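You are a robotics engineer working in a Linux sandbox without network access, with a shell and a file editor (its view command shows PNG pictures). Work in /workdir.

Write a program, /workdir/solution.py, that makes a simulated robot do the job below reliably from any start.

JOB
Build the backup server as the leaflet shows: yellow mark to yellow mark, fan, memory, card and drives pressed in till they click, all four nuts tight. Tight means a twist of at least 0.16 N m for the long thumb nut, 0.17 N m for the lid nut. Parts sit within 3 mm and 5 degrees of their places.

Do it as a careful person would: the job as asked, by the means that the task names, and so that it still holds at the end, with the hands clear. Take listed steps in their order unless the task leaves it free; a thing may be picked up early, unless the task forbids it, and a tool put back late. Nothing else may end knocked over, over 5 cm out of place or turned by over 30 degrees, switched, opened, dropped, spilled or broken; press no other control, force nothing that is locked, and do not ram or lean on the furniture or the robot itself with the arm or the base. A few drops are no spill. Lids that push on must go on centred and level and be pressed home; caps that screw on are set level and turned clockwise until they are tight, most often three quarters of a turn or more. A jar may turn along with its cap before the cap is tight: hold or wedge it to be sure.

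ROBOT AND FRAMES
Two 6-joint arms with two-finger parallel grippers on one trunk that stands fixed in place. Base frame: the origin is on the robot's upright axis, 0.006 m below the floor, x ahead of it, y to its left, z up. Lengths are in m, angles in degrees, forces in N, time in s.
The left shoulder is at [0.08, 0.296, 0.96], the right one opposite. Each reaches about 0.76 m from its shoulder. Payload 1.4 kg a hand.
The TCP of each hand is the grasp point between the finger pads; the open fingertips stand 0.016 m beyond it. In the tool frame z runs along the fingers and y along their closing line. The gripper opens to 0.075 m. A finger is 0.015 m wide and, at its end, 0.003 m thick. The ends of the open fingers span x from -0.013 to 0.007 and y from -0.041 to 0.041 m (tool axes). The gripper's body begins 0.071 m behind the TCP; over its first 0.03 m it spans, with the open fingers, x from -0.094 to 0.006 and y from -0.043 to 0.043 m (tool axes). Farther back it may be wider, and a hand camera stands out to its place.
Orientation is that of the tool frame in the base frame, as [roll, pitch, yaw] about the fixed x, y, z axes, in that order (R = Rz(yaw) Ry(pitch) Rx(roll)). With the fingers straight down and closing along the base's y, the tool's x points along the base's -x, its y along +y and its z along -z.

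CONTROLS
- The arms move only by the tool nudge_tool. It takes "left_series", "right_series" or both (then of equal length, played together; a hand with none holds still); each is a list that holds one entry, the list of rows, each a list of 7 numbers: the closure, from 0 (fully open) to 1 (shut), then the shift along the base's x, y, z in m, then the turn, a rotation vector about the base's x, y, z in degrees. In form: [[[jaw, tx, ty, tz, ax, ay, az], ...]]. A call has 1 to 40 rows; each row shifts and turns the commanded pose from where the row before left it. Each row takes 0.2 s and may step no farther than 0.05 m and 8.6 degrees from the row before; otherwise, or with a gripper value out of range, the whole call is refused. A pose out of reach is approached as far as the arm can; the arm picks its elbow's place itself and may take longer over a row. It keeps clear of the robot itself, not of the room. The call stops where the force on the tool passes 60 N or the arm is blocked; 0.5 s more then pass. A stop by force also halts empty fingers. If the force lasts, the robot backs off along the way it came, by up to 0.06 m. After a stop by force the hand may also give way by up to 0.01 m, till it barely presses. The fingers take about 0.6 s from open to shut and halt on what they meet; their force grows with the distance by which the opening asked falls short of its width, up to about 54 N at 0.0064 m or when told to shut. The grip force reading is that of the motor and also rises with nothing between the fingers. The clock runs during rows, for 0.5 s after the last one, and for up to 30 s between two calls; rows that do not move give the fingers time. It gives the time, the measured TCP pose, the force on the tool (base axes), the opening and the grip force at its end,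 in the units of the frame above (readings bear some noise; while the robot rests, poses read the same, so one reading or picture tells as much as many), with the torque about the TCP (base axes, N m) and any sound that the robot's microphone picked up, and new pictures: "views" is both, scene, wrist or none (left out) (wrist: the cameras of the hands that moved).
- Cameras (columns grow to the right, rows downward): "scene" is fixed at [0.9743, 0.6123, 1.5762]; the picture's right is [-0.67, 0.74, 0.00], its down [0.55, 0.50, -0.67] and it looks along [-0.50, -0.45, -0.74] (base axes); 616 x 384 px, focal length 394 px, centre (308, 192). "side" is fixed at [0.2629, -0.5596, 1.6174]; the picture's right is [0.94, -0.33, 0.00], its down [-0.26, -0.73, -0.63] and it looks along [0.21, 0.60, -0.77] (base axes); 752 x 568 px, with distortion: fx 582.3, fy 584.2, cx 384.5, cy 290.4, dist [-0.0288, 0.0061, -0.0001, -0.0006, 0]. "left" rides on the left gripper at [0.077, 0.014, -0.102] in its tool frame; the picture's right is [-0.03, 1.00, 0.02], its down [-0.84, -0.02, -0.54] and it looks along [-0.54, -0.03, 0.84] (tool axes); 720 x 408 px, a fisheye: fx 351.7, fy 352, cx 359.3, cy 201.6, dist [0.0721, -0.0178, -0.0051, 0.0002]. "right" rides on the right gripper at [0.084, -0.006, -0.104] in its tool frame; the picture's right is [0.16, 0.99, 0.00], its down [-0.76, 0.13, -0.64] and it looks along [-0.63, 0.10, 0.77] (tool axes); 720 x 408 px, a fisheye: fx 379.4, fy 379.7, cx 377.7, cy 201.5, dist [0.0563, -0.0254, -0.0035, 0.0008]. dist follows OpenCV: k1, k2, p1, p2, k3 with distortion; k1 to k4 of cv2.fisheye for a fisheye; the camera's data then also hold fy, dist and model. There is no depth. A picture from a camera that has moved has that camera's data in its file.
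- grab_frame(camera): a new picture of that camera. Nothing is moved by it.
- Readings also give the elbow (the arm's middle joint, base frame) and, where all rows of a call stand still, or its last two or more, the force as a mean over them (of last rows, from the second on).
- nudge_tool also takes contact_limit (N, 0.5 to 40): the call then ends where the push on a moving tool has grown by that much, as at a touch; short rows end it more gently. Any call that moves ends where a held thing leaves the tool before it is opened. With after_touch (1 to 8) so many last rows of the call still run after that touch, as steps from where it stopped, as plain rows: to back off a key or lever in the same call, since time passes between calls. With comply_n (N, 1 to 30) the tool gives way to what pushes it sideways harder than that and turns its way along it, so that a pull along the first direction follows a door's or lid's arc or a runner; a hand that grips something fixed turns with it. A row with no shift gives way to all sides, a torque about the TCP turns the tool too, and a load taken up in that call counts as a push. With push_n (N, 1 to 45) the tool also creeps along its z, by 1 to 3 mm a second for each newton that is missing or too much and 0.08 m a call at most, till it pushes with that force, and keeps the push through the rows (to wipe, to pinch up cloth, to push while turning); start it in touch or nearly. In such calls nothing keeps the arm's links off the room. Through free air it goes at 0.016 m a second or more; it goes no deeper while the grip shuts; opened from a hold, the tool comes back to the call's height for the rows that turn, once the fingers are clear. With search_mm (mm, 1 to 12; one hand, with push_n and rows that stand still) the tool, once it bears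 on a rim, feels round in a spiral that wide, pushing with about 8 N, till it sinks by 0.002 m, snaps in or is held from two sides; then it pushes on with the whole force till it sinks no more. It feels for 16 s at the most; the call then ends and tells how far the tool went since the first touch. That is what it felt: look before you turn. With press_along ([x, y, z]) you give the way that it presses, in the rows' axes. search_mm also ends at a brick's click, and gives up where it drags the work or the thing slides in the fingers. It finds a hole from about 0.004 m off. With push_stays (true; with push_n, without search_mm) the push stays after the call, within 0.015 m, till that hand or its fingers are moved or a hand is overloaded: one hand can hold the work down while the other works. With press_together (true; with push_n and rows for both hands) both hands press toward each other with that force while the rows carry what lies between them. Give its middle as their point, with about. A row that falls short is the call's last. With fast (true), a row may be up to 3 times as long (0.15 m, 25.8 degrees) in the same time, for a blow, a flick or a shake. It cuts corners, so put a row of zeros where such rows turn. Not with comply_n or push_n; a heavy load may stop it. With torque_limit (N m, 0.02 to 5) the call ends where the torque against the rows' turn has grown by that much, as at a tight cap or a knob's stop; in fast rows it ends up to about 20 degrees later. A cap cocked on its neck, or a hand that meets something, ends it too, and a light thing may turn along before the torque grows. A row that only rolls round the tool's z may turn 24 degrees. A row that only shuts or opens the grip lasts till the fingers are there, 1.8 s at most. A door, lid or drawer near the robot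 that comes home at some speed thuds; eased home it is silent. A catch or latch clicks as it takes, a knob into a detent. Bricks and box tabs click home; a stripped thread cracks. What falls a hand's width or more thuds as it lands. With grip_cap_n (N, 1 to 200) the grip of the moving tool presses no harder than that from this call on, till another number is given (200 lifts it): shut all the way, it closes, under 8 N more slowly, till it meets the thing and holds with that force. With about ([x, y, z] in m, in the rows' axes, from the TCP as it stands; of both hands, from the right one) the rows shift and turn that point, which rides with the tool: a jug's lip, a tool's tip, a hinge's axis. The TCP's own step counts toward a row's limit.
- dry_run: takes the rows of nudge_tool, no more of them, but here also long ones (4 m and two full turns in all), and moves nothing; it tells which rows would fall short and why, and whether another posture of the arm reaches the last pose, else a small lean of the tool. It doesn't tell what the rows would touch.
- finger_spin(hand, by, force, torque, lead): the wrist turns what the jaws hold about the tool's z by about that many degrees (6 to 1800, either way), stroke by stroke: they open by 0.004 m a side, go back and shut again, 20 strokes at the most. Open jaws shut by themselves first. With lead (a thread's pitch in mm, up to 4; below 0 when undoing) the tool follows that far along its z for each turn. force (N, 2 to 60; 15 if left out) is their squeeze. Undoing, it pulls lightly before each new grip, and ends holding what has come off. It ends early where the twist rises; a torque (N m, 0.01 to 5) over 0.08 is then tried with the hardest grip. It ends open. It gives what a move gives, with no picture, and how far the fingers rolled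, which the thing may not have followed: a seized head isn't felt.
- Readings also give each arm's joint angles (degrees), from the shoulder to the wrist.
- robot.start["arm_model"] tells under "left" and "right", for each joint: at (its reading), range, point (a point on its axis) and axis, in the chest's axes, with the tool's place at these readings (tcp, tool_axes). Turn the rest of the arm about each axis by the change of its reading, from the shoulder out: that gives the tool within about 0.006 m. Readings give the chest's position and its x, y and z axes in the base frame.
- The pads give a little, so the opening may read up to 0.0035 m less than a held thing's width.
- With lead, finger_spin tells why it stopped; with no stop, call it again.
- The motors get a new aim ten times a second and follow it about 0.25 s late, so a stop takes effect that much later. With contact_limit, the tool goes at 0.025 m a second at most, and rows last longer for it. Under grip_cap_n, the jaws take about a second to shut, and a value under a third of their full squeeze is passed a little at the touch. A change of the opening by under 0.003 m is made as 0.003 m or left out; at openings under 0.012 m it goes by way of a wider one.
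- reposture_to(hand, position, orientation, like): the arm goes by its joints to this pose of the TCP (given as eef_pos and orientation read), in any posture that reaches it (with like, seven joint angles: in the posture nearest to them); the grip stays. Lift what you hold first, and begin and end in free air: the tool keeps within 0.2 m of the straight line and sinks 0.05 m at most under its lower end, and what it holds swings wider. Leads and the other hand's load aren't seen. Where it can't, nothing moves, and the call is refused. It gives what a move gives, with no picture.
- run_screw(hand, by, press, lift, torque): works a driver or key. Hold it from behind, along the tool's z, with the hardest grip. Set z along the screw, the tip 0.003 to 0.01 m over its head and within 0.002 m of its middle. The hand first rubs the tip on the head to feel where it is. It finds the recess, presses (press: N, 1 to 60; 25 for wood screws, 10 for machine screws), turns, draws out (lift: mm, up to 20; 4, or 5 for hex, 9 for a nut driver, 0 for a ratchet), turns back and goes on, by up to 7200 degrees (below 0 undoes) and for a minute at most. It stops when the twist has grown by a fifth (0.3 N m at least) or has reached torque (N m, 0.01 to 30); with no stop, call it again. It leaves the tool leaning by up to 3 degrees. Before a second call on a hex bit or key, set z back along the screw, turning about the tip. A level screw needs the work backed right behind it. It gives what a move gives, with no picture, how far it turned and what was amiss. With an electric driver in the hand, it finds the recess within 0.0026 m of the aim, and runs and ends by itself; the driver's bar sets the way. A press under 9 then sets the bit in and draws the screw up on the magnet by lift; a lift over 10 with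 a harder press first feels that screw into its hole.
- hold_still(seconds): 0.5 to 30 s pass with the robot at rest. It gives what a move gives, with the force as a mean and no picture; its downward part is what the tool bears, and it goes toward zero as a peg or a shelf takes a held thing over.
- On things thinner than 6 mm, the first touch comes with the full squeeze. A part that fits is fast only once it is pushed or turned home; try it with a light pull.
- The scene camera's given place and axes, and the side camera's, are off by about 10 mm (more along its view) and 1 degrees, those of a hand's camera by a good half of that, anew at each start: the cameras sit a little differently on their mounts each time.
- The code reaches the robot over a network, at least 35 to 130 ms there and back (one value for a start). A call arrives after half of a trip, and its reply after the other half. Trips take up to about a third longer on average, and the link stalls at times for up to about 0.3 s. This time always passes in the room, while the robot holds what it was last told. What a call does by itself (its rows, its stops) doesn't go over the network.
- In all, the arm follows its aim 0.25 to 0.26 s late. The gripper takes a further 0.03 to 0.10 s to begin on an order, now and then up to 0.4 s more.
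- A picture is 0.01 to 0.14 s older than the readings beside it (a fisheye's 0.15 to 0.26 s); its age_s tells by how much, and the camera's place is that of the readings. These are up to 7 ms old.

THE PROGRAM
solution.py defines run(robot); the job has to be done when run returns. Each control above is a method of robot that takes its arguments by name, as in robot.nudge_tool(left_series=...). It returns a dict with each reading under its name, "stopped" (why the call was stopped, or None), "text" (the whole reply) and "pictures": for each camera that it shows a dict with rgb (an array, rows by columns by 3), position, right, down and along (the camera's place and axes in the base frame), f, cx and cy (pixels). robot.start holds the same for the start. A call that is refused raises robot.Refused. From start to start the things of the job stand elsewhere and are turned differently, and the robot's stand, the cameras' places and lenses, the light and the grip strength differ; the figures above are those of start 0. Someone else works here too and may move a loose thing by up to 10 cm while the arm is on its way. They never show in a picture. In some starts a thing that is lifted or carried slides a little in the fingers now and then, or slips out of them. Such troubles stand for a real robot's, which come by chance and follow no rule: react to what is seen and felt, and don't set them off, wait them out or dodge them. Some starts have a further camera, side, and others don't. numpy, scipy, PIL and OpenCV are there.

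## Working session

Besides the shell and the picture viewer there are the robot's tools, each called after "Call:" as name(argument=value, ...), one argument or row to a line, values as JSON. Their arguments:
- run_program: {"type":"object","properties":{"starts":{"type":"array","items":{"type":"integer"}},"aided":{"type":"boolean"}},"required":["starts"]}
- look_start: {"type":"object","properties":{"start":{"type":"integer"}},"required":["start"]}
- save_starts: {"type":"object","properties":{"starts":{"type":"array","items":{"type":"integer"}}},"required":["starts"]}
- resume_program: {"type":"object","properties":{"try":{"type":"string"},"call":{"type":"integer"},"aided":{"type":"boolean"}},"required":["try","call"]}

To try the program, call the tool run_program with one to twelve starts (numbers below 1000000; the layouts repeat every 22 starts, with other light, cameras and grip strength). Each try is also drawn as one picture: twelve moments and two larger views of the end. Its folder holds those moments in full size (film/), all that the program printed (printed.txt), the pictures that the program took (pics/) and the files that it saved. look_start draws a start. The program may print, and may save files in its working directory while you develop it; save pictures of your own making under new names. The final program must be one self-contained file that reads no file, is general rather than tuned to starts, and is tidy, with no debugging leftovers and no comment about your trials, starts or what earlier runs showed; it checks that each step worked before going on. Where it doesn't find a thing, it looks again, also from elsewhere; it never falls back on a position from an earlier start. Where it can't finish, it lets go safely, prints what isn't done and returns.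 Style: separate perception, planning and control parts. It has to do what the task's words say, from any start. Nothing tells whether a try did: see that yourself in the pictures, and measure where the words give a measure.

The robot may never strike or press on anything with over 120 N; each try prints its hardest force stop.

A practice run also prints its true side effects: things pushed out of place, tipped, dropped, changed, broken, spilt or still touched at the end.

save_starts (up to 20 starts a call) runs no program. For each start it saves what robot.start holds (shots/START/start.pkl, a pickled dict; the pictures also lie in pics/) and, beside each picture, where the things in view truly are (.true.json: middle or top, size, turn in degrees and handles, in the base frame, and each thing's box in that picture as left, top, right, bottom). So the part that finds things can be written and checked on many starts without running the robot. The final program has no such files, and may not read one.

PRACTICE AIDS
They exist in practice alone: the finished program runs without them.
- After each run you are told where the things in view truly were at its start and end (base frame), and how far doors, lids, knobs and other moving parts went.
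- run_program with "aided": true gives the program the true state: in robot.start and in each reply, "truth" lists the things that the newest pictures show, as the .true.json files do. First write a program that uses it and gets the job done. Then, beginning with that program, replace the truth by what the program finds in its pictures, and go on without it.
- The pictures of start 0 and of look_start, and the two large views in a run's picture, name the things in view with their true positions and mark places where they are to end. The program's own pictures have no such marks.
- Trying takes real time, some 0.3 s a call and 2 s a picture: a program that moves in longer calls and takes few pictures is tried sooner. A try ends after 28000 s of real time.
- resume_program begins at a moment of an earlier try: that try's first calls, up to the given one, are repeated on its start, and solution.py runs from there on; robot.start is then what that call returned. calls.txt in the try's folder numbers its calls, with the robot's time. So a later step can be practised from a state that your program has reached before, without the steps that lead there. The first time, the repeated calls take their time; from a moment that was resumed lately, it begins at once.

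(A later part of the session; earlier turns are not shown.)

Call:
run_program(
  starts=[66,70,74,73,85,87,71,81],
  aided=true,
)

```text
start 66: the program ran to its end; ended at 621 s after 337 calls; force stops 0; side effects: none; picture: runs/017_start66/film.png
truly, at the start (base frame, m): server frame middle [0.533, 0.159, 0.797], turned -67.0 degrees; processor middle [0.404, -0.091, 0.763], turned -8.0 degrees; heat sink middle [0.432, -0.204, 0.765], turned -83.0 degrees; server lid middle [0.501, 0.441, 0.768], turned -170.0 degrees; long thumb nut middle [0.526, -0.196, 0.773], turned -53.0 degrees; long thumb nut middle [0.575, -0.182, 0.761], turned 48.0 degrees; processor fan middle [0.513, -0.304, 0.753], turned -70.0 degrees; memory module middle [0.474, -0.111, 0.768], turned -74.0 degrees; memory module middle [0.51, -0.1, 0.768], turned -74.0 degrees; network card middle [0.546, -0.089, 0.779], turned -164.0 degrees; backup drive middle [0.584, -0.079, 0.786], turned 16.0 degrees; backup drive middle [0.621, -0.069, 0.786], turned 16.0 degrees; lid nut middle [0.319, 0.5, 0.762], turned 78.0 degrees; lid nut middle [0.393, 0.066, 0.754], turned -33.0 degrees; lid board middle [0.482, 0.43, 0.75], turned -81.0 degrees; server parts board middle [0.52, -0.131, 0.759], turned -74.0 degrees
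truly, at the end (base frame, m): server frame middle [0.41, 0.106, 0.797], turned -90.0 degrees; processor middle [0.411, 0.125, 0.764], turned -90.0 degrees; heat sink middle [0.411, 0.124, 0.778], turned -89.0 degrees; server lid middle [0.501, 0.441, 0.768], turned -170.0 degrees; long thumb nut middle [0.41, 0.084, 0.789], turned -83.0 degrees; long thumb nut middle [0.576, -0.182, 0.761], turned 48.0 degrees; processor fan middle [0.513, -0.304, 0.753], turned -70.0 degrees; memory module middle [0.474, -0.111, 0.768], turned -74.0 degrees; memory module middle [0.509, -0.101, 0.768], turned -74.0 degrees; network card middle [0.546, -0.089, 0.779], turned -164.0 degrees; backup drive middle [0.584, -0.08, 0.786], turned 16.0 degrees; backup drive middle [0.621, -0.069, 0.786], turned 16.0 degrees; lid nut middle [0.319, 0.5, 0.762], turned 78.0 degrees; lid nut middle [0.37, -0.227, 0.754], turned -90.0 degrees; server parts board middle [0.52, -0.132, 0.759], turned -74.0 degrees; lid board middle [0.482, 0.43, 0.75], turned -81.0 degrees
ne 56, in fetching_costs
    choices.append((arm, part.local @ grasps, onward + np.square(slant(part.pose @ grasps) / 25)))
                                              ~~~~~~~^~~~~~~~~~~~~~~~~~~~~~~~~~~~~~~~~~~~~~~~~~~
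ValueError: operands could not be broadcast together with shapes (224,) (56,)

start 70: the program ran to its end; ended at 2614 s after 1517 calls; force stops 0; side effects: none; picture: runs/017_start70/film.png
truly, at the start (base frame, m): server frame middle [0.557, 0.069, 0.803], turned -71.0 degrees; processor middle [0.445, -0.148, 0.766], turned 151.0 degrees; heat sink middle [0.489, -0.395, 0.76], turned 175.0 degrees; server lid middle [0.483, 0.402, 0.771], turned 34.0 degrees; long thumb nut middle [0.5, -0.33, 0.777], turned -113.0 degrees; long thumb nut middle [0.594, -0.317, 0.764], turned 1.0 degrees; processor fan middle [0.427, -0.279, 0.763], turned 129.0 degrees; memory module middle [0.502, -0.218, 0.772], turned -95.0 degrees; memory module middle [0.548, -0.195, 0.772], turned -94.0 degrees; network card middle [0.589, -0.196, 0.783], turned 176.0 degrees; backup drive middle [0.631, -0.2, 0.791], turned -4.0 degrees; backup drive middle [0.673, -0.203, 0.791], turned -4.0 degrees; lid nut middle [0.384, 0.123, 0.756], turned -165.0 degrees; lid nut middle [0.339, 0.068, 0.756], turned 5.0 degrees; lid board middle [0.498, 0.358, 0.752], turned -78.0 degrees; server parts board middle [0.547, -0.23, 0.762], turned -94.0 degrees
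truly, at the end (base frame, m): server frame middle [0.422, 0.035, 0.803], turned 93.0 degrees; processor middle [0.423, 0.015, 0.768], turned 93.0 degrees; heat sink middle [0.422, 0.015, 0.782], turned -87.0 degrees; server lid middle [0.484, 0.413, 0.771], turned 34.0 degrees; long thumb nut middle [0.42, 0.059, 0.795], turned 14.0 degrees; long thumb nut middle [0.425, -0.029, 0.795], turned -75.0 degrees; processor fan middle [0.439, -0.293, 0.763], turned 62.0 degrees; memory module middle [0.359, 0.011, 0.784], turned 93.0 degrees; memory module middle [0.54, -0.09, 0.758], turned -140.0 degrees; network card middle [0.428, -0.069, 0.79], turned 93.0 degrees; backup drive middle [0.628, -0.195, 0.791], turned -3.0 degrees; backup drive middle [0.67, -0.198, 0.791], turned -3.0 degrees; lid nut middle [0.552, 0.305, 0.764], turned 32.0 degrees; lid nut middle [0.425, -0.199, 0.764], turned 8.0 degrees; lid board middle [0.5, 0.371, 0.752], turned -78.0 degrees; door lever middle [0.071, 0.782, 1.028], turned to -0.0 degrees (shut 0.0, open 40.0)
truly, parts that move: door lever turns from 0 (shut) to 40 (open) degrees: -0 at the start, -0 to -0 on the way, -0 at the end
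Not done: processor fan, memory module, memory module, backup drive, backup drive, server lid, lid nut, lid nut.

start 74: the program ran to its end; ended at 2019 s after 1212 calls; force stops 1, the hardest at 60 N; side effects: none; picture: runs/017_start74/film.png
truly, at the start (base frame, m): server frame middle [0.573, 0.031, 0.788], turned 92.0 degrees; processor middle [0.413, -0.171, 0.75], turned -29.0 degrees; heat sink middle [0.36, -0.387, 0.749], turned -160.0 degrees; server lid middle [0.515, 0.296, 0.755], turned -178.0 degrees; long thumb nut middle [0.441, -0.352, 0.761], turned -92.0 degrees; long thumb nut middle [0.528, -0.323, 0.761], turned 12.0 degrees; processor fan middle [0.403, -0.258, 0.747], turned -73.0 degrees; memory module middle [0.475, -0.221, 0.756], turned -97.0 degrees; memory module middle [0.516, -0.226, 0.756], turned -97.0 degrees; network card middle [0.556, -0.23, 0.768], turned 173.0 degrees; backup drive middle [0.599, -0.237, 0.775], turned -7.0 degrees; backup drive middle [0.642, -0.242, 0.775], turned -7.0 degrees; lid nut middle [0.409, 0.101, 0.74], turned -36.0 degrees; lid nut middle [0.423, -0.062, 0.74], turned 116.0 degrees; lid board middle [0.498, 0.3, 0.735], turned -90.0 degrees; server parts board middle [0.51, -0.262, 0.745], turned -97.0 degrees
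truly, at the end (base frame, m): server frame middle [0.428, 0.024, 0.788], turned 90.0 degrees; processor middle [0.428, 0.003, 0.751], turned 90.0 degrees; heat sink middle [0.428, 0.005, 0.767], turned -90.0 degrees; server lid middle [0.428, 0.025, 0.846], turned 90.0 degrees; long thumb nut middle [0.428, 0.049, 0.779], turned 48.0 degrees; long thumb nut middle [0.428, -0.042, 0.78], turned -168.0 degrees; processor fan middle [0.428, 0.005, 0.783], turned 0.0 degrees; memory module middle [0.366, 0.004, 0.762], turned 90.0 degrees; memory module middle [0.49, 0.004, 0.762], turned 90.0 degrees; network card middle [0.428, -0.085, 0.774], turned 90.0 degrees; backup drive middle [0.428, 0.099, 0.78], turned -90.0 degrees; backup drive middle [0.428, 0.13, 0.78], turned -90.0 degrees; lid nut middle [0.52, -0.1, 0.842], turned -115.0 degrees; lid nut middle [0.337, 0.149, 0.842], turned -170.0 degrees; door lever middle [0.064, 0.745, 1.011], turned to -0.0 degrees (shut 0.0, open 40.0); lid board middle [0.498, 0.3, 0.735], turned -90.0 degrees
truly, parts that move: door lever turns from 0 (shut) to 40 (open) degrees: -0 at the start, -0 to -0 on the way, -0 at the end
Not done: lid nut.

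start 73: the program ran to its end; ended at 2302 s after 1450 calls; force stops 0; side effects: none; picture: runs/017_start73/film.png
truly, at the start (base frame, m): server frame middle [0.571, -0.03, 0.795], turned -96.0 degrees; processor middle [0.372, -0.258, 0.756], turned 4.0 degrees; heat sink middle [0.349, -0.419, 0.758], turned -61.0 degrees; server lid middle [0.547, 0.249, 0.76], turned 161.0 degrees; long thumb nut middle [0.541, -0.416, 0.753], turned 103.0 degrees; long thumb nut middle [0.499, -0.418, 0.753], turned 149.0 degrees; processor fan middle [0.654, -0.47, 0.751], turned -108.0 degrees; memory module middle [0.443, -0.309, 0.762], turned -89.0 degrees; memory module middle [0.486, -0.308, 0.762], turned -89.0 degrees; network card middle [0.526, -0.307, 0.774], turned -179.0 degrees; backup drive middle [0.571, -0.307, 0.782], turned 1.0 degrees; backup drive middle [0.616, -0.306, 0.782], turned 1.0 degrees; lid nut middle [0.336, 0.304, 0.745], turned 49.0 degrees; lid nut middle [0.382, 0.01, 0.745], turned -136.0 degrees; server parts board middle [0.485, -0.345, 0.751], turned -89.0 degrees; lid board middle [0.513, 0.264, 0.74], turned -102.0 degrees
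truly, at the end (base frame, m): server frame middle [0.423, -0.065, 0.795], turned -91.0 degrees; processor middle [0.423, -0.044, 0.758], turned -91.0 degrees; heat sink middle [0.424, -0.045, 0.773], turned 89.0 degrees; server lid middle [0.424, -0.066, 0.854], turned 89.0 degrees; long thumb nut middle [0.423, -0.091, 0.786], turned 94.0 degrees; long thumb nut middle [0.424, 0.002, 0.786], turned -28.0 degrees; processor fan middle [0.424, -0.045, 0.79], turned 89.0 degrees; memory module middle [0.487, -0.045, 0.769], turned -91.0 degrees; memory module middle [0.359, -0.043, 0.769], turned -91.0 degrees; network card middle [0.424, 0.044, 0.78], turned -90.0 degrees; backup drive middle [0.422, -0.141, 0.786], turned -90.0 degrees; backup drive middle [0.422, -0.173, 0.786], turned -90.0 degrees; lid nut middle [0.331, 0.063, 0.85], turned -161.0 degrees; lid nut middle [0.515, -0.193, 0.85], turned 5.0 degrees; server parts board middle [0.46, -0.352, 0.751], turned -88.0 degrees; door lever middle [0.132, 0.729, 1.017], turned to -0.0 degrees (shut 0.0, open 40.0)
truly, parts that move: door lever turns from 0 (shut) to 40 (open) degrees: -0 at the start, -0 to -0 on the way, -0 at the end
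The server is built.

start 85: the program ran to its end; ended at 2837 s after 1727 calls; force stops 0; side effects: none; picture: runs/017_start85/film.png
truly, at the start (base frame, m): server frame middle [0.609, -0.051, 0.793], turned 99.0 degrees; processor middle [0.462, -0.245, 0.754], turned -169.0 degrees; heat sink middle [0.414, -0.395, 0.757], turned 43.0 degrees; server lid middle [0.522, 0.265, 0.76], turned 101.0 degrees; long thumb nut middle [0.534, -0.425, 0.752], turned -12.0 degrees; long thumb nut middle [0.565, -0.432, 0.766], turned 101.0 degrees; processor fan middle [0.518, -0.518, 0.743], turned 160.0 degrees; memory module middle [0.522, -0.306, 0.761], turned -99.0 degrees; memory module middle [0.563, -0.312, 0.761], turned -99.0 degrees; network card middle [0.603, -0.318, 0.772], turned 171.0 degrees; backup drive middle [0.646, -0.326, 0.78], turned -9.0 degrees; backup drive middle [0.689, -0.333, 0.78], turned -9.0 degrees; lid nut middle [0.419, -0.014, 0.744], turned 153.0 degrees; lid nut middle [0.409, 0.075, 0.744], turned -168.0 degrees; door lever middle [0.128, 0.687, 1.016], turned to -0.0 degrees (shut 0.0, open 40.0); lid board middle [0.563, 0.229, 0.74], turned -71.0 degrees
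truly, at the end (base frame, m): server frame middle [0.467, -0.061, 0.793], turned 88.0 degrees; processor middle [0.466, -0.082, 0.756], turned 88.0 degrees; heat sink middle [0.466, -0.081, 0.771], turned 89.0 degrees; server lid middle [0.467, -0.061, 0.851], turned 88.0 degrees; long thumb nut middle [0.465, -0.127, 0.785], turned 98.0 degrees; long thumb nut middle [0.467, -0.036, 0.784], turned -24.0 degrees; processor fan middle [0.466, -0.081, 0.788], turned 179.0 degrees; memory module middle [0.404, -0.08, 0.767], turned 88.0 degrees; memory module middle [0.529, -0.083, 0.767], turned 89.0 degrees; network card middle [0.52, -0.17, 0.79], turned 90.0 degrees; backup drive middle [0.469, 0.014, 0.784], turned -92.0 degrees; backup drive middle [0.47, 0.045, 0.784], turned 89.0 degrees; lid nut middle [0.465, -0.424, 0.753], turned -116.0 degrees; lid nut middle [0.379, 0.066, 0.848], turned 166.0 degrees; door lever middle [0.128, 0.687, 1.016], turned to -0.0 degrees (shut 0.0, open 40.0); server parts board middle [0.547, -0.338, 0.75], turned -97.0 degrees
truly, parts that move: door lever turns from 0 (shut) to 40 (open) degrees: -0 at the start, -0 to -0 on the way, -0 at the end
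Not done: network card, lid nut, lid nut.

start 87: the program ran to its end; ended at 2671 s after 1638 calls; force stops 0; side effects: none; picture: runs/017_start87/film.png
truly, at the start (base frame, m): server frame middle [0.55, 0.069, 0.797], turned -93.0 degrees; processor middle [0.391, -0.128, 0.758], turned 10.0 degrees; heat sink middle [0.354, 0.027, 0.752], turned -98.0 degrees; server lid middle [0.559, 0.341, 0.762], turned 174.0 degrees; long thumb nut middle [0.483, -0.297, 0.756], turned 48.0 degrees; long thumb nut middle [0.534, -0.293, 0.756], turned 39.0 degrees; processor fan middle [0.51, -0.398, 0.747], turned -76.0 degrees; memory module middle [0.456, -0.176, 0.764], turned -93.0 degrees; memory module middle [0.494, -0.198, 0.764], turned 76.0 degrees; network card middle [0.538, -0.179, 0.776], turned 177.0 degrees; backup drive middle [0.583, -0.183, 0.784], turned -3.0 degrees; backup drive middle [0.627, -0.186, 0.784], turned -3.0 degrees; lid nut middle [0.517, 0.49, 0.748], turned -114.0 degrees; lid nut middle [0.397, 0.126, 0.748], turned -102.0 degrees; lid board middle [0.534, 0.344, 0.743], turned -96.0 degrees; server parts board middle [0.494, -0.215, 0.753], turned -93.0 degrees
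truly, at the end (base frame, m): server frame middle [0.415, 0.07, 0.797], turned -92.0 degrees; processor middle [0.416, 0.091, 0.76], turned -92.0 degrees; heat sink middle [0.416, 0.09, 0.775], turned -93.0 degrees; server lid middle [0.414, 0.07, 0.856], turned 88.0 degrees; long thumb nut middle [0.414, 0.044, 0.788], turned 130.0 degrees; long thumb nut middle [0.417, 0.137, 0.789], turned -16.0 degrees; processor fan middle [0.416, 0.09, 0.792], turned -3.0 degrees; memory module middle [0.479, 0.089, 0.772], turned -92.0 degrees; memory module middle [0.353, 0.093, 0.771], turned -92.0 degrees; network card middle [0.419, 0.178, 0.782], turned -92.0 degrees; backup drive middle [0.412, -0.006, 0.788], turned 88.0 degrees; backup drive middle [0.411, -0.038, 0.788], turned 88.0 degrees; lid nut middle [0.57, -0.018, 0.75], turned 92.0 degrees; lid nut middle [0.487, -0.03, 0.854], turned 22.0 degrees; lid board middle [0.534, 0.343, 0.743], turned -96.0 degrees; server parts board middle [0.52, -0.196, 0.753], turned -83.0 degrees
truly, parts that move: door lever turns from 0 (shut) to 40 (open) degrees: -0 at the start, -0 to -0 on the way, -0 at the end
Not done: long thumb nut, lid nut, lid nut.

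start 71: the program ran to its end; ended at 2668 s after 1653 calls; force stops 0; side effects: none; picture: runs/017_start71/film.png
truly, at the start (base frame, m): server frame middle [0.523, 0.132, 0.797], turned -19.0 degrees; processor middle [0.414, -0.086, 0.759], turned 139.0 degrees; heat sink middle [0.707, -0.268, 0.753], turned 61.0 degrees; server lid middle [0.574, 0.38, 0.765], turned 165.0 degrees; long thumb nut middle [0.448, -0.247, 0.757], turned -2.0 degrees; long thumb nut middle [0.546, -0.275, 0.757], turned -8.0 degrees; processor fan middle [0.612, -0.321, 0.757], turned 11.0 degrees; memory module middle [0.473, -0.142, 0.766], turned -101.0 degrees; memory module middle [0.512, -0.149, 0.766], turned -101.0 degrees; network card middle [0.544, -0.186, 0.762], turned -97.0 degrees; backup drive middle [0.596, -0.165, 0.784], turned -11.0 degrees; backup drive middle [0.657, -0.16, 0.784], turned -9.0 degrees; lid nut middle [0.358, 0.297, 0.749], turned -99.0 degrees; lid nut middle [0.357, 0.247, 0.749], turned -160.0 degrees; lid board middle [0.554, 0.376, 0.745], turned -107.0 degrees; server parts board middle [0.508, -0.184, 0.755], turned -101.0 degrees
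truly, at the end (base frame, m): server frame middle [0.438, 0.069, 0.797], turned -6.0 degrees; processor middle [0.418, 0.072, 0.761], turned -6.0 degrees; heat sink middle [0.419, 0.072, 0.776], turned 174.0 degrees; server lid middle [0.574, 0.38, 0.765], turned 165.0 degrees; long thumb nut middle [0.462, 0.066, 0.788], turned 35.0 degrees; long thumb nut middle [0.373, 0.076, 0.789], turned 128.0 degrees; processor fan middle [0.419, 0.072, 0.792], turned -6.0 degrees; memory module middle [0.424, 0.132, 0.772], turned -6.0 degrees; memory module middle [0.411, 0.011, 0.772], turned -6.0 degrees; network card middle [0.334, 0.08, 0.783], turned -6.0 degrees; backup drive middle [0.511, 0.061, 0.789], turned 174.0 degrees; backup drive middle [0.653, -0.158, 0.784], turned -8.0 degrees; lid nut middle [0.358, 0.297, 0.749], turned -99.0 degrees; lid nut middle [0.357, 0.247, 0.749], turned -160.0 degrees; lid board middle [0.554, 0.376, 0.745], turned -107.0 degrees; server parts board middle [0.502, -0.182, 0.755], turned -100.0 degrees
Not done: long thumb nut, backup drive, server lid, lid nut, lid nut.

start 81: the program ran to its end; ended at 2457 s after 1445 calls; force stops 0; side effects: none; picture: runs/017_start81/film.png
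truly, at the start (base frame, m): server frame middle [0.533, 0.004, 0.797], turned -84.0 degrees; processor middle [0.4, -0.238, 0.762], turned -153.0 degrees; heat sink middle [0.353, -0.378, 0.763], turned 172.0 degrees; server lid middle [0.494, 0.282, 0.768], turned -169.0 degrees; long thumb nut middle [0.462, -0.373, 0.772], turned -149.0 degrees; long thumb nut middle [0.542, -0.378, 0.772], turned -95.0 degrees; processor fan middle [0.52, -0.452, 0.756], turned -133.0 degrees; memory module middle [0.466, -0.28, 0.768], turned -86.0 degrees; memory module middle [0.504, -0.277, 0.768], turned -86.0 degrees; network card middle [0.542, -0.273, 0.779], turned -176.0 degrees; backup drive middle [0.583, -0.271, 0.786], turned 4.0 degrees; backup drive middle [0.639, -0.244, 0.786], turned 4.0 degrees; lid nut middle [0.342, 0.081, 0.753], turned 162.0 degrees; lid nut middle [0.318, 0.31, 0.762], turned -98.0 degrees; lid board middle [0.464, 0.271, 0.749], turned -82.0 degrees; server parts board middle [0.507, -0.31, 0.758], turned -86.0 degrees
truly, at the end (base frame, m): server frame middle [0.391, -0.042, 0.797], turned -84.0 degrees; processor middle [0.39, -0.023, 0.764], turned -84.0 degrees; heat sink middle [0.39, -0.024, 0.778], turned -84.0 degrees; server lid middle [0.391, -0.041, 0.851], turned 96.0 degrees; long thumb nut middle [0.394, -0.065, 0.789], turned -129.0 degrees; long thumb nut middle [0.385, 0.019, 0.79], turned 128.0 degrees; processor fan middle [0.39, -0.024, 0.793], turned 6.0 degrees; memory module middle [0.446, -0.017, 0.774], turned -84.0 degrees; memory module middle [0.333, -0.029, 0.774], turned -84.0 degrees; network card middle [0.381, 0.054, 0.784], turned -84.0 degrees; backup drive middle [0.399, -0.111, 0.79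], turned -84.0 degrees; backup drive middle [0.402, -0.139, 0.79], turned 96.0 degrees; lid nut middle [0.324, 0.016, 0.847], turned 67.0 degrees; lid nut middle [0.487, -0.147, 0.847], turned -43.0 degrees; lid board middle [0.463, 0.272, 0.749], turned -82.0 degrees; door lever middle [0.025, 0.712, 1.025], turned to -0.0 degrees (shut 0.0, open 40.0)
truly, parts that move: door lever turns from 0 (shut) to 40 (open) degrees: -0 at the start, -0 to -0 on the way, -0 at the end
Not done: lid nut.
```

```bash
cd /workdir; for s in 73 74 81; do echo "=== $s"; grep -E '^(\*|!!)' runs/017_start$s/say.txt | grep -v STEP | cut -c1-135 | sed 's/  */ /g'; done; cat dev/sy.sh
```

```text
=== 73
* survey #16 scale 1.061
* pick #16 nut r(lean 0 off 0 wedge 0) slant 1
* set down #39 [ 0.36 -0.33 0.75] off [ 1. -0. -1.] (2, 1, 0)
* slid #69 frame [ 0.56 -0.04 -96.32] [ 0.41 -0.07 -90.32] off [ 3. -3. -1.]
* pick #69 proce r(lean 20 off 1 wedge 0) slant 19
* => proce est 0.6 1.4 2.4 true [0.1 0.6 1.1 1. 3. ] click False
* => proce est 1.2 0.0 1.9 true [0.1 0.6 1.1 1. 3. ] click False
* pick #144 sink r(lean 0 off 0 wedge 0) slant 0
* => sink est 0.6 0.9 3.3 true [ -0.8 -1.3 0.5 -180. 3. ] click False
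* pick #178 nut r(lean 100 off 7 wedge 0) slant 12
* set down #206 [ 0.37 -0.41 0.75] off [ 1. -1. -0.] (5, 88, 88)
* pick #206 nut r(lean 50 off 5 wedge 0) slant 38
* => nut est 0.1 3.9 0.7 true [ -0.4 0.4 3.7 -42. 0. ] click False
* => nut est 0.2 -0.5 0.6 true [ -0.4 0.4 -0.1 -176. 0. ] click False
* pick #326 nut r(lean 100 off 7 wedge 0) slant 10
* set down #353 [ 0.36 -0.41 0.75] off [-0. 1. 0.] (5, 89, 88)
* pick #353 nut r(lean 50 off 5 wedge 0) slant 39
* => nut est 0.1 3.3 0.6 true [ 0.6 -0.2 3.7 -19. 0. ] click False
* => nut est 0.3 -0.4 0.3 true [-0.3 -0.2 -0.1 62. 0. ] click False
* pick #496 fan r(lean 50 off 4 wedge 0) slant 35
!! Setback: the processor fan does not go into its seat.
!! Setback: the processor fan does not go into its seat.
* set down #824 [ 0.36 -0.44 0.74] off [2. 1. 5.] (0, 1, 0)
* survey #842 scale 1.060
* pick #842 fan r(lean 0 off 0 wedge 0) slant 0
* => fan est 0.7 -0.2 0.5 true [ 1.1 0.6 0.3 -180. 0. ] click True
* pick #887 modul r(lean 10 off 2 wedge 0) slant 11
* => modul est 0.7 0.3 0.7 true [ 0.1 -0.8 1.3 0. 1. ] click True
* pick #945 modul r(lean 10 off 2 wedge 0) slant 11
* => modul est 1.8 0.3 2.7 true [ 0.3 -0.9 1.3 0. 0. ] click True
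* pick #1019 card r(lean 10 off 4 wedge 0) slant 10
* => card est 0.2 0.6 0.6 true [-0.1 0.1 0.7 1. 0. ] click True
* slid #1134 board [ 0.47 -0.36 -89.99] [ 0.43 -0.37 -89.99] off [18. 6. 1.]
* pick #1134 drive r(lean 0 off 0 wedge 0) slant 1
* => drive est 0.3 0.0 0.3 true [-0.2 1.3 0.3 1. 0. ] click True
* pick #1172 drive r(lean 0 off 0 wedge 0) slant 0
* => drive est 0.2 -0.2 0.4 true [0.1 0.8 0.3 1. 0. ] click True
* => modul est 0.7 0.4 0.6 true [0. 0.2 1.3 0. 1. ] click True
* => modul est 1.7 0.5 2.5 true [0.2 0.1 1.3 0. 0. ] click True
* => card est 0.5 0.3 0.5 true [-0.1 0.1 0.7 1. 0. ] click True
* pick #1233 lid l(lean 20 off 4 wedge 0) slant 20
* => lid est 1.3 -0.9 0.3 true [ 0.9 1. 0.1 -180. 0. ] click False
* pick #1285 nut r(lean 0 off 0 wedge 0) slant 2
* => nut est 0.9 1.3 3.2 true [-0.5 1.1 2.3 6. 0. ] click False
* => nut est 0.3 -1.9 0.4 true [ 0.4 1.1 -0.6 96. 0. ] click False
* pick #1368 nut l(lean 0 off 0 wedge 0) slant 2
* => nut est 1.1 1.3 2.2 true [ 0.5 -1.1 2.3 -166. 0. ] click False
* => nut est 0.2 -0.5 0.4 true [ 0.5 -1.1 -0.6 -70. 0. ] click False
!! The server is built.
=== 74
* survey #16 scale 1.040
* pick #16 nut r(lean 0 off 0 wedge 0) slant 1
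* set down #43 [ 0.4 -0.33 0.74] off [-1. -1. -1.] (2, 1, 0)
* pick #43 nut r(lean 20 off 2 wedge 0) slant 20
* set down #65 [ 0.48 -0.33 0.73] off [ 0. -1. -1.] (2, 1, 0)
* slid #93 frame [ 0.58 0.03 92.17] [ 0.43 0.02 86.17] off [3. 4. 2.]
* pick #93 proce r(lean 0 off 0 wedge 0) slant 1
* => proce est 0.2 0.1 0.2 true [-0.2 -0.7 0.5 0. 0. ] click False
* => proce est 0.3 -0.3 0.7 true [-0.2 -0.7 0.5 0. 0. ] click False
* pick #148 sink r(lean 10 off 2 wedge 0) slant 16
* => sink est 0.7 0.0 0.6 true [ -1.2 0.2 0.2 -180. 0. ] click False
* pick #189 nut r(lean 0 off 0 wedge 0) slant 0
* => nut est 0.2 5.7 0.8 true [ -0.9 -0.2 6.5 -91. 0. ] click False
* => nut est 0.1 -0.3 0.1 true [ 0.1 -0.1 -0.2 -43. 0. ] click False
* pick #300 nut r(lean 0 off 0 wedge 0) slant 0
* => nut est 0.1 5.1 0.1 true [ -0.6 0.6 6.5 135. 0. ] click False
* => nut est 0.3 -0.8 0.2 true [ 0.4 0.7 0.7 101. 0. ] click False
* pick #422 fan r(lean 10 off 1 wedge 0) slant 11
* => fan est 0.6 -0.1 0.8 true [ 0.7 1.3 0.2 -91. 0. ] click True
* pick #466 modul r(lean 0 off 0 wedge 0) slant 3
* => modul est 0.1 0.0 0.5 true [0.5 1. 0.9 0. 1. ] click True
* pick #535 modul r(lean 10 off 2 wedge 0) slant 10
* hand over #548 l(lean 120 off 48 wedge 0)
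* hand over #567 r(lean 10 off 23 wedge 0)
* => modul est 0.2 0.0 1.3 true [-0.1 0.5 0.9 0. 1. ] click True
* pick #648 card r(lean 10 off 0 wedge 0) slant 10
* => card est 0.3 0.2 1.1 true [-0.1 1.2 1.4 0. 1. ] click True
* slid #719 board [ 0.51 -0.26 -97.3 ] [ 0.43 -0.27 -97.3 ] off [12. 4. 1.]
* pick #719 drive r(lean 30 off 6 wedge 0) slant 30
* => drive est 0.2 0.3 0.5 true [ 0.3 -0.4 1.1 -180. 0. ] click True
* pick #778 drive r(lean 30 off 6 wedge 0) slant 30
* => drive est 0.5 0.1 0.3 true [ 0.1 -0.3 1.1 179. 0. ] click True
* => modul est 0.2 -0.0 0.6 true [0.5 1. 0.9 0. 0. ] click True
* => modul est 0.1 0.2 1.4 true [-0.1 0.5 0.9 0. 1. ] click True
* => card est 4.4 -4.5 10.3 true [-4. 1.1 0.4 0. 11. ] click True
* => card est 0.2 0.4 4.6 true [-1. 0. 1.4 -1. 4. ] click True
!! Setback: the network card is not home yet.
* => card est 0.2 0.2 1.6 true [-0. 0. 1.4 0. 1. ] click True
* slid #907 board [ 0.44 -0.27 -96.22] [ 0.51 -0.26 -97.3 ] off [-8. 8. 0.]
* pick #907 lid l(lean 10 off 2 wedge 0) slant 10
* => lid est 1.2 -2.4 0.4 true [1. 0. 0.2 0. 0. ] click False
* pick #950 nut r(lean 20 off 2 wedge 0) slant 19
* => nut est 0.5 1.5 0.8 true [ 0.4 -0.4 2.3 -101. 0. ] click False
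* => nut est 0.4 -1.5 0.7 true [ -0.6 -0.4 -0.6 100. 0. ] click False
* pick #1019 nut r(lean 10 off 1 wedge 0) slant 9
* => nut est 0.6 0.4 0.1 true [ -0.4 -0.6 2.3 -51. 0. ] click False
* => nut est 0.6 -2.7 4.2 true [ 0.6 -0.6 -0.6 155. 0. ] click False
!! Setback: the lid nut is not home yet.
* => nut est 0.0 -2.8 1.4 true [ 0.6 -0.6 -0.6 155. 0. ] click False
!! Setback: the lid nut is not tight yet.
* survey #1190 scale 1.038
* => nut est 0.1 -3.5 0.1 true [ 0.6 -0.6 -0.6 155. 0. ] click False
!! Setback: the lid nut is not tight yet.
* => nut est 0.1 -2.7 0.6 true [ 0.6 -0.6 -0.6 155. 0. ] click False
!! Setback: the lid nut is not tight yet.
!! Not done: lid nut.
=== 81
* survey #16 scale 0.960
* pick #16 nut l(lean 0 off 0 wedge 0) slant 1
* set down #42 [0.44 0.22 0.75] off [1. 2. 0.] (1, 2, 0)
* slid #69 frame [ 0.53 0.02 -82.17] [ 0.39 -0.03 -82.17] off [2. 0. 0.]
* pick #69 proce r(lean 0 off 0 wedge 0) slant 1
* => proce est 0.2 0.0 0.7 true [-0. -0. 0.6 0. 0. ] click False
* => proce est 0.2 -0.3 0.8 true [-0. -0. 0.6 0. 0. ] click False
* pick #121 sink r(lean 0 off 0 wedge 0) slant 7
* => sink est 1.0 -0.1 0.1 true [ 0.9 -1.2 0.5 0. 0. ] click False
* pick #160 nut r(lean 0 off 0 wedge 0) slant 0
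* => nut est 0.2 4.2 0.3 true [ 0.2 -0.4 6.4 113. 0. ] click False
!! Setback: stopped in row 12 (right hand): the held thing left the tool.
!! Setback: stopped in row 13 (right hand): the held thing left the tool.
* survey #315 scale 0.958
* => nut est 0.1 -0.5 0.6 true [ -0.8 -0.3 0.1 -46. 0. ] click False
* pick #358 nut r(lean 0 off 0 wedge 0) slant 1
* => nut est 0.3 5.0 0.3 true [-0.3 0.4 6.4 46. 0. ] click False
!! Setback: stopped in row 12 (left hand): the held thing left the tool.
!! Setback: stopped in row 12 (left hand): the held thing left the tool.
* survey #500 scale 0.957
* => nut est 0.1 -0.4 0.1 true [ -0.4 -0.6 1.1 -150. 0. ] click False
* pick #554 fan r(lean 10 off 1 wedge 0) slant 7
* => fan est 1.0 -0.4 0.3 true [ 1.1 0.9 0.8 90. 0. ] click True
* pick #658 modul r(lean 10 off 2 wedge 0) slant 12
!! Setback: the memory module does not go into its seat.
* => modul est 0.3 0.2 0.3 true [-0.1 -1. 1.8 0. 0. ] click True
* pick #808 modul r(lean 10 off 2 wedge 0) slant 12
* => modul est 0.5 0.4 1.6 true [-0. -0.1 1.8 0. 1. ] click True
* pick #856 card r(lean 10 off 4 wedge 0) slant 9
* => card est 0.5 0.5 1.2 true [ 0.7 -0.8 1.2 1. 1. ] click True
* slid #943 board [ 0.51 -0.3 -84.17] [ 0.42 -0.3 -84.17] off [-1. 2. 0.]
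* pick #943 drive r(lean 0 off 0 wedge 0) slant 0
* => drive est 0.2 0.1 0.1 true [-0.3 -0.2 1.5 0. 0. ] click True
* pick #981 drive r(lean 0 off 0 wedge 0) slant 0
!! Setback: the backup drive has not stayed in its seat.
* survey #1097 scale 0.956 drive:(16, 10, 33)
* pick #1097 drive r(lean 10 off 1 wedge 0) slant 10
!! Setback: the backup drive is no longer where it was.
* survey #1121 scale 0.956
* pick #1121 drive r(lean 20 off 1 wedge 0) slant 37
!! Setback: the fingers do not get round the backup drive.
* pick #1138 drive r(lean 30 off 2 wedge 0) slant 43
* => drive est 0.0 0.1 0.2 true [ 0.2 -0.2 1.5 -180. 0. ] click True
* => modul est 0.2 0.3 0.3 true [-1.2 -0.8 1.8 0. 0. ] click True
* => modul est 0.3 0.4 1.6 true [-0. -0.1 1.8 0. 2. ] click True
* => card est 0.3 0.6 1.4 true [ 0.7 -0.8 1.2 1. 3. ] click True
* slid #1221 board [ 0.42 -0.29 -83.95] [ 0.51 -0.3 -84.17] off [ 9. 12. -1.]
* pick #1221 lid l(lean 10 off 2 wedge 0) slant 10
* => lid est 1.2 -1.2 0.5 true [ -1.2 -0.9 1. -180. 0. ] click False
* pick #1257 nut l(lean 40 off 4 wedge 0) slant 40
!! Setback: the lid nut is no longer where it was.
* survey #1281 scale 0.956 nut:None
* pick #1281 nut l(lean 10 off 1 wedge 0) slant 12
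* set down #1309 [ 0.32 -0.02 0.84] off [3. 1. 0.] (3, 1, 0)
* survey #1327 scale 0.956 nut:(46, 0, 0)
* pick #1327 nut r(lean 0 off 0 wedge 0) slant 1
* => nut est 0.3 1.7 2.6 true [-1. 0.7 4.1 89. 0. ] click False
* => nut est 0.2 -1.4 0.3 true [-0. 0.6 -0.1 41. 0. ] click False
!! Setback: no lid nut was within reach.
!! Setback: no lid nut was within reach.
* survey #1439 scale 0.956 nut:(44, 0, 0)
!! Setback: no lid nut was within reach.
!! Setback: no lid nut was within reach.
!! Not done: lid nut.
# sy.sh RUN START FROMCALL TOCALL : say.txt between calls
awk -v a=$3 -v b=$4 '{ if (match($0,/#[0-9]+/)) n=substr($0,RSTART+1,RLENGTH-1)+0; if (n>=a && n<=b) print }' /workdir/runs/$1_start$2/say.txt | sed 's/  */ /g; s/\[ /[/g; s/ \]/]/g; s/Setback: //' | cut -c1-${5:-170}
```

```bash
cd /workdir; for s in 70 85 87 71; do echo "=== $s"; grep -E '^(\*|!!)' runs/017_start$s/say.txt | grep -v STEP | cut -c1-135 | sed 's/  */ /g; s/Setback: //; s/ wedge 0//; s/ click False//'; done
```

```text
=== 70
* survey #16 scale 1.007
* pick #16 nut l(lean 10 off 1) slant 10
* set down #42 [0.54 0.28 0.75] off [-1. -1. -1.] (2, 4, 0)
* pick #42 nut r(lean 0 off 0) slant 0
* set down #70 [ 0.41 -0.21 0.75] off [ 0. -2. -0.] (1, 1, 0)
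* slid #99 frame [ 0.55 0.06 -72.12] [ 0.53 0.06 -126.12] off [ 8. 18. 5.]
* slid #127 frame [ 0.53 0.08 -121.25] [ 0.49 0.06 -151.25] off [ 5. -2. 0.]
* slid #156 frame [ 0.5 0.05 -150.88] [ 0.44 -0.01 179.12] off [ 7. -2. 2.]
* slid #184 frame [ 0.45 -0.01 -178.96] [ 0.48 0.05 133.04] off [ 2. 13. 5.]
* pick #184 proce r(lean 20 off 1) slant 19
* => proce est 1.1 0.7 2.8 true [ 0.3 1.4 1.3 -1. 3. ]
* => proce est 0.5 -0.2 0.9 true [-0.4 0.7 0.3 0. 0. ]
* pick #257 sink r(lean 30 off 3) slant 30
* => sink est 0.8 -0.3 0.2 true [ -0.4 0.7 0.5 -180. 0. ]
* pick #294 nut r(lean 30 off 3) slant 30
* => nut est 0.4 5.1 1.0 true [ -0.7 0.5 6.5 107. 0. ]
* => nut est 0.2 -0.8 0.6 true [ -0. -0.3 0.5 -81. 0. ]
* pick #435 nut r(lean 90 off 7) slant 1
!! the fingers do not get round the long thumb nut.
* pick #453 nut r(lean 90 off 6) slant 8
!! the long thumb nut has been moved.
* survey #477 scale 1.004 board:(18, 0, 0) modul:(11, 82, 106)
* pick #477 nut r(lean 50 off 5) slant 37
* set down #505 [ 0.4 -0.05 0.74] off [ 2. 5. 10.] (2, 1, 0)
* pick #505 nut l(lean 20 off 2) slant 20
* => nut est 0.4 5.2 1.0 true [ -0.9 0.3 6.5 103. 0. ]
* => nut est 0.0 -0.4 1.2 true [ -0.2 1. 0.5 -171. 0. ]
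* pick #688 fan r(lean 30 off 1) slant 29
!! the processor fan does not go into its seat.
!! the processor fan does not go into its seat.
* set down #894 [ 0.42 -0.3 0.75] off [ 4. -0. 3.] (2, 1, 0)
* survey #912 scale 1.003 board:(18, 0, 0) modul:(11, 81, 108)
* pick #912 fan r(lean 30 off 2) slant 30
!! the processor fan does not go into its seat.
!! the processor fan does not go into its seat.
* set down #1116 [ 0.42 -0.3 0.75] off [ 0. -0. 3.] (1, 1, 0)
* slid #1146 frame [ 0.48 0.07 137.87] [ 0.41 0.03 89.87] off [2. 2. 2.]
* pick #1146 modul r(lean 90 off 2 wedge -90) slant 22
!! the fingers have missed the memory module.
* pick #1163 modul r(lean 90 off 2 wedge -90) slant 22
* hand over #1179 l(lean 10 off 26)
* => modul est 1.0 -1.8 1.1 true [ 0.2 0.9 7. 0. 180. ]
* => modul est 1.7 -1.8 0.7 true [ 0.1 -1.1 7. 0. 180. ]
!! the memory module is not home yet.
* survey #1327 scale 1.003 board:(18, 0, 0) modul:(1, 1, 180)
* => modul est 3.0 -0.7 0.3 true [ 0.1 -2.1 7. 0. 180. ]
!! the memory module is not home yet.
* => modul est 3.7 -2.1 0.5 true [ -0.6 3.9 7. 0. 180. ]
!! the memory module is not home yet.
!! no memory module was within reach.
!! no memory module was within reach.
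* survey #1461 scale 1.003 board:(18, 0, 0) modul:(0, 0, 180)
!! no memory module was within reach.
!! no memory module was within reach.
* pick #1465 card r(lean 20 off 2) slant 20
* => card est 0.5 0.9 1.1 true [-0.8 -0.5 1.9 0. 1. ] click True
!! Not done: processor fan, memory module, memory module, backup drive, backup drive, server lid, lid nut, lid nut.
=== 85
* survey #16 scale 1.041
* pick #16 nut r(lean 0 off 0) slant 1
* set down #41 [ 0.47 -0.44 0.75] off [-2. 0. -3.] (6, 1, 0)
* pick #41 nut l(lean 0 off 0) slant 1
* set down #69 [0.4 0.14 0.73] off [ 2. -2. -0.] (0, 1, 0)
* slid #96 frame [ 0.61 -0.06 98.98] [ 0.47 -0.07 86.98] off [1. 1. 1.]
* pick #96 proce r(lean 0 off 0) slant 1
!! the processor has not stayed in its seat.
* pick #162 proce r(lean 0 off 0) slant 2
!! the fingers have missed the processor.
* survey #199 scale 1.038
* pick #199 proce r(lean 0 off 0) slant 3
* => proce est 0.0 0.2 0.9 true [-0.2 0.3 -0.3 0. 0. ]
* => proce est 0.1 -0.1 1.1 true [-0.2 0.3 -0.3 0. 0. ]
* pick #258 sink r(lean 0 off 0) slant 0
* => sink est 0.8 -0.2 0.3 true [0.8 0.3 0.3 0. 0. ]
* pick #299 nut r(lean 10 off 1) slant 10
* => nut est 0.4 3.6 0.1 true [-0. 0.8 4.6 58. 0. ]
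* => nut est 0.3 -1.1 0.2 true [ 0. -0.1 -0.2 -113. 0. ]
* pick #412 nut r(lean 60 off 6) slant 28
!! the fingers do not get round the long thumb nut.
* pick #429 nut r(lean 70 off 7) slant 20
!! the fingers do not get round the long thumb nut.
* survey #464 scale 1.038
* pick #464 nut r(lean 60 off 6) slant 28
* => nut est 0.1 3.5 0.3 true [ -0.3 -0.3 4.6 -157. 0. ]
* => nut est 0.4 -0.6 0.4 true [-0.3 -0.3 0.8 9. 0. ]
* pick #582 fan r(lean 0 off 0) slant 1
* => fan est 0.1 0.1 0.8 true [ 0.8 0.3 0.2 90. 0. ] click True
* slid #664 board [ 0.55 -0.35 -99.99] [ 0.51 -0.36 -99.99] off [21. 5. 2.]
* pick #664 modul r(lean 0 off 0) slant 0
!! the memory module does not go into its seat.
* => modul est 0.7 0.4 2.2 true [-0.3 -0.2 1. 0. 1. ] click True
* pick #904 modul r(lean 0 off 0) slant 1
* => modul est 0.4 0.2 0.3 true [ 1. -0.2 1. 1. 1. ] click True
* pick #961 card r(lean 10 off 0) slant 9
!! the network card has not stayed in its seat.
* survey #1092 scale 1.037 card:None
!! no network card was within reach.
* survey #1112 scale 1.037 card:None
* survey #1130 scale 1.037 card:None
!! no network card was within reach.
* survey #1150 scale 1.036 card:None
!! no network card was within reach.
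* slid #1171 board [ 0.52 -0.36 -97.68] [ 0.44 -0.37 -85.68] off [33. 10. 1.]
* pick #1171 drive r(lean 20 off 4) slant 20
* => drive est 0.3 0.1 0.3 true [ 0. -0.4 0.2 -180. 0. ] click True
* pick #1212 drive r(lean 21 off 33 wedge 8) slant 21
* => drive est 0.3 -0.3 0.2 true [ 0.7 -0.3 0.2 0. 0. ] click True
* => modul est 0.7 0.4 2.1 true [ 0.6 -0.2 1. 0. 0. ] click True
* => modul est 0.2 -0.1 0.2 true [ 1. -0.2 1. 0. 1. ] click True
* slid #1294 board [ 0.47 -0.36 -84.62] [ 0.55 -0.35 -99.99] off [-9. 12. 2.]
* pick #1294 lid l(lean 30 off 5) slant 30
!! the server lid cannot be seen over its seat.
!! the server lid does not go into its seat.
* set down #1487 [0.59 0.26 0.73] off [ 0. -1. 4.] (4, 1, 0)
* survey #1505 scale 1.036 card:None
* pick #1505 lid l(lean 30 off 5) slant 30
!! the server lid cannot be seen over its seat.
* => lid est 0.6 -7.6 0.7 true [-0.9 -1. -0. 0. 0. ]
* pick #1558 nut l(lean 0 off 0) slant 2
* => nut est 0.6 -0.8 2.1 true [ -1.2 0.6 3.1 -141. 0. ]
* => nut est 0.4 -2.5 1.0 true [ -1.2 0.6 1.2 -32. 0. ]
!! the lid nut is not tight yet.
* => nut est 0.3 -3.3 0.5 true [-1.2 0.6 0.2 78. 0. ]
!! the lid nut is not tight yet.
* survey #1705 scale 1.037 board:(13, 0, 0) card:None
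* => nut est 0.3 -2.9 0.8 true [-1.2 0.6 0.2 78. 0. ]
!! the lid nut is not tight yet.
* => nut est 0.3 -2.8 0.6 true [-1.2 0.6 0.2 78. 0. ]
!! the lid nut is not tight yet.
!! Not done: network card, lid nut, lid nut.
=== 87
* survey #16 scale 1.051 board:(17, 0, 0)
* pick #16 sink r(lean 0 off 0) slant 0
* set down #45 [ 0.4 -0.28 0.75] off [ 2. -1. -3.] (2, 0, 0)
* pick #45 nut l(lean 0 off 0) slant 1
* set down #74 [0.4 0.39 0.74] off [-1. -1. 1.] (1, 1, 0)
* slid #103 frame [ 0.55 0.07 -92.64] [ 0.42 0.07 -92.64] off [ 1. -2. 0.]
* pick #103 proce r(lean 20 off 1) slant 19
* => proce est 3.2 3.7 1.2 true [0.1 0.3 0. 0. 0. ]
* => proce est 0.1 -0.5 0.6 true [0.1 0.3 0. 0. 0. ]
* pick #163 sink r(lean 20 off 3) slant 20
* => sink est 1.4 -0.7 0.3 true [ 1. -0.7 0.5 0. 0. ]
* pick #210 nut r(lean 90 off 6) slant 3
!! the fingers have missed the long thumb nut.
* pick #228 nut r(lean 50 off 5) slant 36
* set down #253 [ 0.43 -0.33 0.75] off [-1. -1. 3.] (4, 88, 88)
* pick #253 nut r(lean 50 off 5) slant 38
* => nut est 0.5 4.2 0.6 true [-0.3 0.3 5.6 21. 0. ]
* => nut est 0.5 -2.0 0.8 true [ -0.2 -0.7 -0.1 -139. 0. ]
* pick #380 nut r(lean 90 off 6) slant 1
!! the fingers have missed the long thumb nut.
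* pick #399 nut r(lean 90 off 6 wedge -0) slant 1
* set down #427 [ 0.39 -0.28 0.75] off [-0. 0. -0.] (5, 89, 88)
* pick #427 nut r(lean 50 off 5) slant 39
* => nut est 0.4 5.4 0.4 true [ -0.6 -0.5 5.6 -82. 0. ]
!! stopped in row 13 (left hand): the held thing left the tool.
* survey #602 scale 1.048 board:(15, 0, 0)
!! stopped in row 15 (left hand): the held thing left the tool.
!! stopped in row 11 (left hand): the held thing left the tool.
* pick #646 fan r(lean 20 off 2) slant 19
!! the processor fan does not go into its seat.
* => fan est 0.9 -0.2 0.3 true [ 1. 0.3 0.3 89. 0. ] click True
* pick #806 modul r(lean 50 off 49) slant 50
* hand over #823 l(lean 30 off 20)
* => modul est 0.2 -0.1 0.4 true [-0.1 0.1 2.2 0. 1. ] click True
* pick #881 modul r(lean 43 off 6 wedge 12) slant 42
!! the memory module has been moved.
* pick #887 modul r(lean 59 off 18 wedge -3) slant 55
!! the fingers have missed the memory module.
* survey #925 scale 1.045 board:(16, 0, 0)
* pick #925 modul r(lean 98 off 2 wedge 82) slant 12
* hand over #940 l(lean 0 off 25)
* => modul est 1.2 0.2 3.7 true [0.2 0.4 1.2 0. 1. ] click True
* pick #1010 card r(lean 21 off 32 wedge 8) slant 21
* hand over #1026 l(lean 170 off 4)
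* hand over #1042 r(lean 90 off 33 wedge 90)
* hand over #1061 l(lean 0 off 2)
* => card est 0.6 0.2 0.3 true [-0.5 0.2 0.6 0. 0. ] click True
* slid #1157 board [ 0.53 -0.2 -81.14] [ 0.4 -0.24 -81.14] off [26. 3. 2.]
* pick #1157 drive r(lean 10 off 2) slant 10
* => drive est 0.1 -0.1 0.1 true [ 0.2 -0.3 0.3 -180. 0. ] click True
* pick #1200 drive r(lean 0 off 0) slant 1
* => drive est 0.3 -0.8 0.2 true [ -0.4 -0.2 0.3 -180. 0. ] click True
* => modul est 0.2 0.3 0.5 true [-0.1 0.1 2.2 0. 1. ] click True
* => modul est 1.3 0.1 3.6 true [-0.7 0.4 1.2 0. 1. ] click True
* => card est 0.6 0.1 0.3 true [-0.5 0.2 0.6 0. 0. ] click True
* slid #1265 board [ 0.44 -0.24 -79. ] [ 0.53 -0.2 -81.14] off [-10. 5. -2.]
* pick #1265 lid l(lean 10 off 2) slant 9
!! the server lid does not go into its seat.
!! the server lid cannot be seen over its seat.
* set down #1401 [0.57 0.36 0.74] off [-4. 2. 2.] (15, 1, 0)
* survey #1419 scale 1.045 board:(15, 0, 0)
* pick #1419 lid l(lean 20 off 4) slant 19
* => lid est 0.2 -6.8 0.3 true [ 0. -0.9 0.3 -180. 0. ]
* pick #1470 nut l(lean 30 off 3) slant 29
!! the lid nut has not stayed in its seat.
* pick #1515 nut r(lean 20 off 2) slant 21
!! the lid nut is no longer where it was.
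* survey #1539 scale 1.045 nut:None
* survey #1557 scale 1.045 nut:None
* pick #1557 nut l(lean 30 off 3) slant 32
!! the lid nut is no longer where it was.
* survey #1581 scale 1.045 board:(16, 0, 0) nut:None
* pick #1581 nut l(lean 30 off 3) slant 31
!! the lid nut has not stayed in its seat.
!! Not done: long thumb nut, lid nut, lid nut.
=== 71
* survey #16 scale 1.017
* slid #46 frame [ 0.51 0.15 -16.71] [ 0.43 0.08 -4.71] off [-2. 3. 1.]
* pick #46 proce l(lean 0 off 0) slant 1
* => proce est 0.4 -0.1 0.7 true [-0.8 -0.2 -0.3 0. 0. ]
* => proce est 0.2 -0.6 0.6 true [-0.8 -0.2 -0.3 0. 0. ]
* pick #97 sink r(lean 41 off 5 wedge 6) slant 39
* => sink est 0.4 -0.0 0.3 true [ 0.2 -0.1 -0.3 -180. 0. ]
* pick #140 nut r(lean 90 off 7) slant 1
* set down #162 [ 0.41 -0.14 0.76] off [ 0. -1. 2.] (2, 86, 88)
* pick #162 nut r(lean 40 off 4) slant 46
!! the long thumb nut does not go into its seat.
!! the long thumb nut does not go into its seat.
* set down #380 [ 0.39 -0.24 0.75] off [-1. -1. -2.] (50, 1, 100)
* survey #398 scale 1.016
* pick #398 nut r(lean 50 off 5) slant 43
!! the long thumb nut is no longer where it was.
* survey #422 scale 1.016
* pick #422 nut r(lean 90 off 7) slant 2
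* set down #444 [ 0.4 -0.26 0.76] off [-1. -0. 1.] (0, 88, 88)
* pick #444 nut r(lean 50 off 5) slant 38
* => nut est 0.2 5.5 0.2 true [ 0.8 -0.4 5.5 -77. 0. ]
!! stopped in row 11 (left hand): the held thing left the tool.
* pick #566 nut r(lean 90 off 7) slant 2
* set down #593 [ 0.41 -0.23 0.76] off [-1. -1. -3.] (4, 88, 88)
* pick #593 nut r(lean 90 off 7) slant 2
* set down #617 [ 0.44 -0.26 0.76] off [-0. -1. 2.] (4, 88, 88)
* pick #617 nut r(lean 40 off 4) slant 48
* => nut est 0.4 5.7 0.9 true [ -0.3 0.3 5.5 141. 0. ]
* => nut est 0.2 -0.3 0.3 true [ -0.4 0.2 0.6 134. 0. ]
* pick #762 fan r(lean 30 off 1) slant 28
* => fan est 0.5 -0.2 0.5 true [0.1 0.9 0.1 0. 0. ] click True
* slid #822 board [ 0.51 -0.17 -99.25] [ 0.43 -0.16 -99.25] off [10. 7. 1.]
* pick #822 modul l(lean 10 off 23) slant 11
!! the memory module does not go into its seat.
* => modul est 0.3 0.4 0.4 true [ 0.8 0.4 1.3 -1. 0. ] click True
* pick #959 modul l(lean 10 off 23) slant 15
* => modul est 0.2 0.3 0.3 true [ 0.6 -0.5 1.3 0. 0. ] click True
* pick #1014 card r(lean 90 off 33 wedge -90) slant 19
* hand over #1031 l(lean 20 off 2)
!! the network card does not go into its seat.
!! the network card does not go into its seat.
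* survey #1317 scale 1.015
* => card est 0.3 0.3 0.4 true [0. 0.1 1.1 0. 0. ] click True
* slid #1561 board [ 0.44 -0.16 -98.46] [ 0.51 -0.17 -99.25] off [-10. 1. -0.]
* slid #1578 board [ 0.5 -0.17 -99.37] [ 0.45 -0.22 -69.37] off [ 1. 2. -1.]
* pick #1578 drive r(lean 40 off 8) slant 40
* => drive est 0.1 0.5 0.1 true [ 0.3 -0.3 0.9 -180. 0. ] click True
* slid #1653 board [ 0.45 -0.22 -70.43] [ 0.51 -0.17 -99.25] off [-6. 5. 1.]
!! Not done: long thumb nut, backup drive, server lid, lid nut, lid nut.
```

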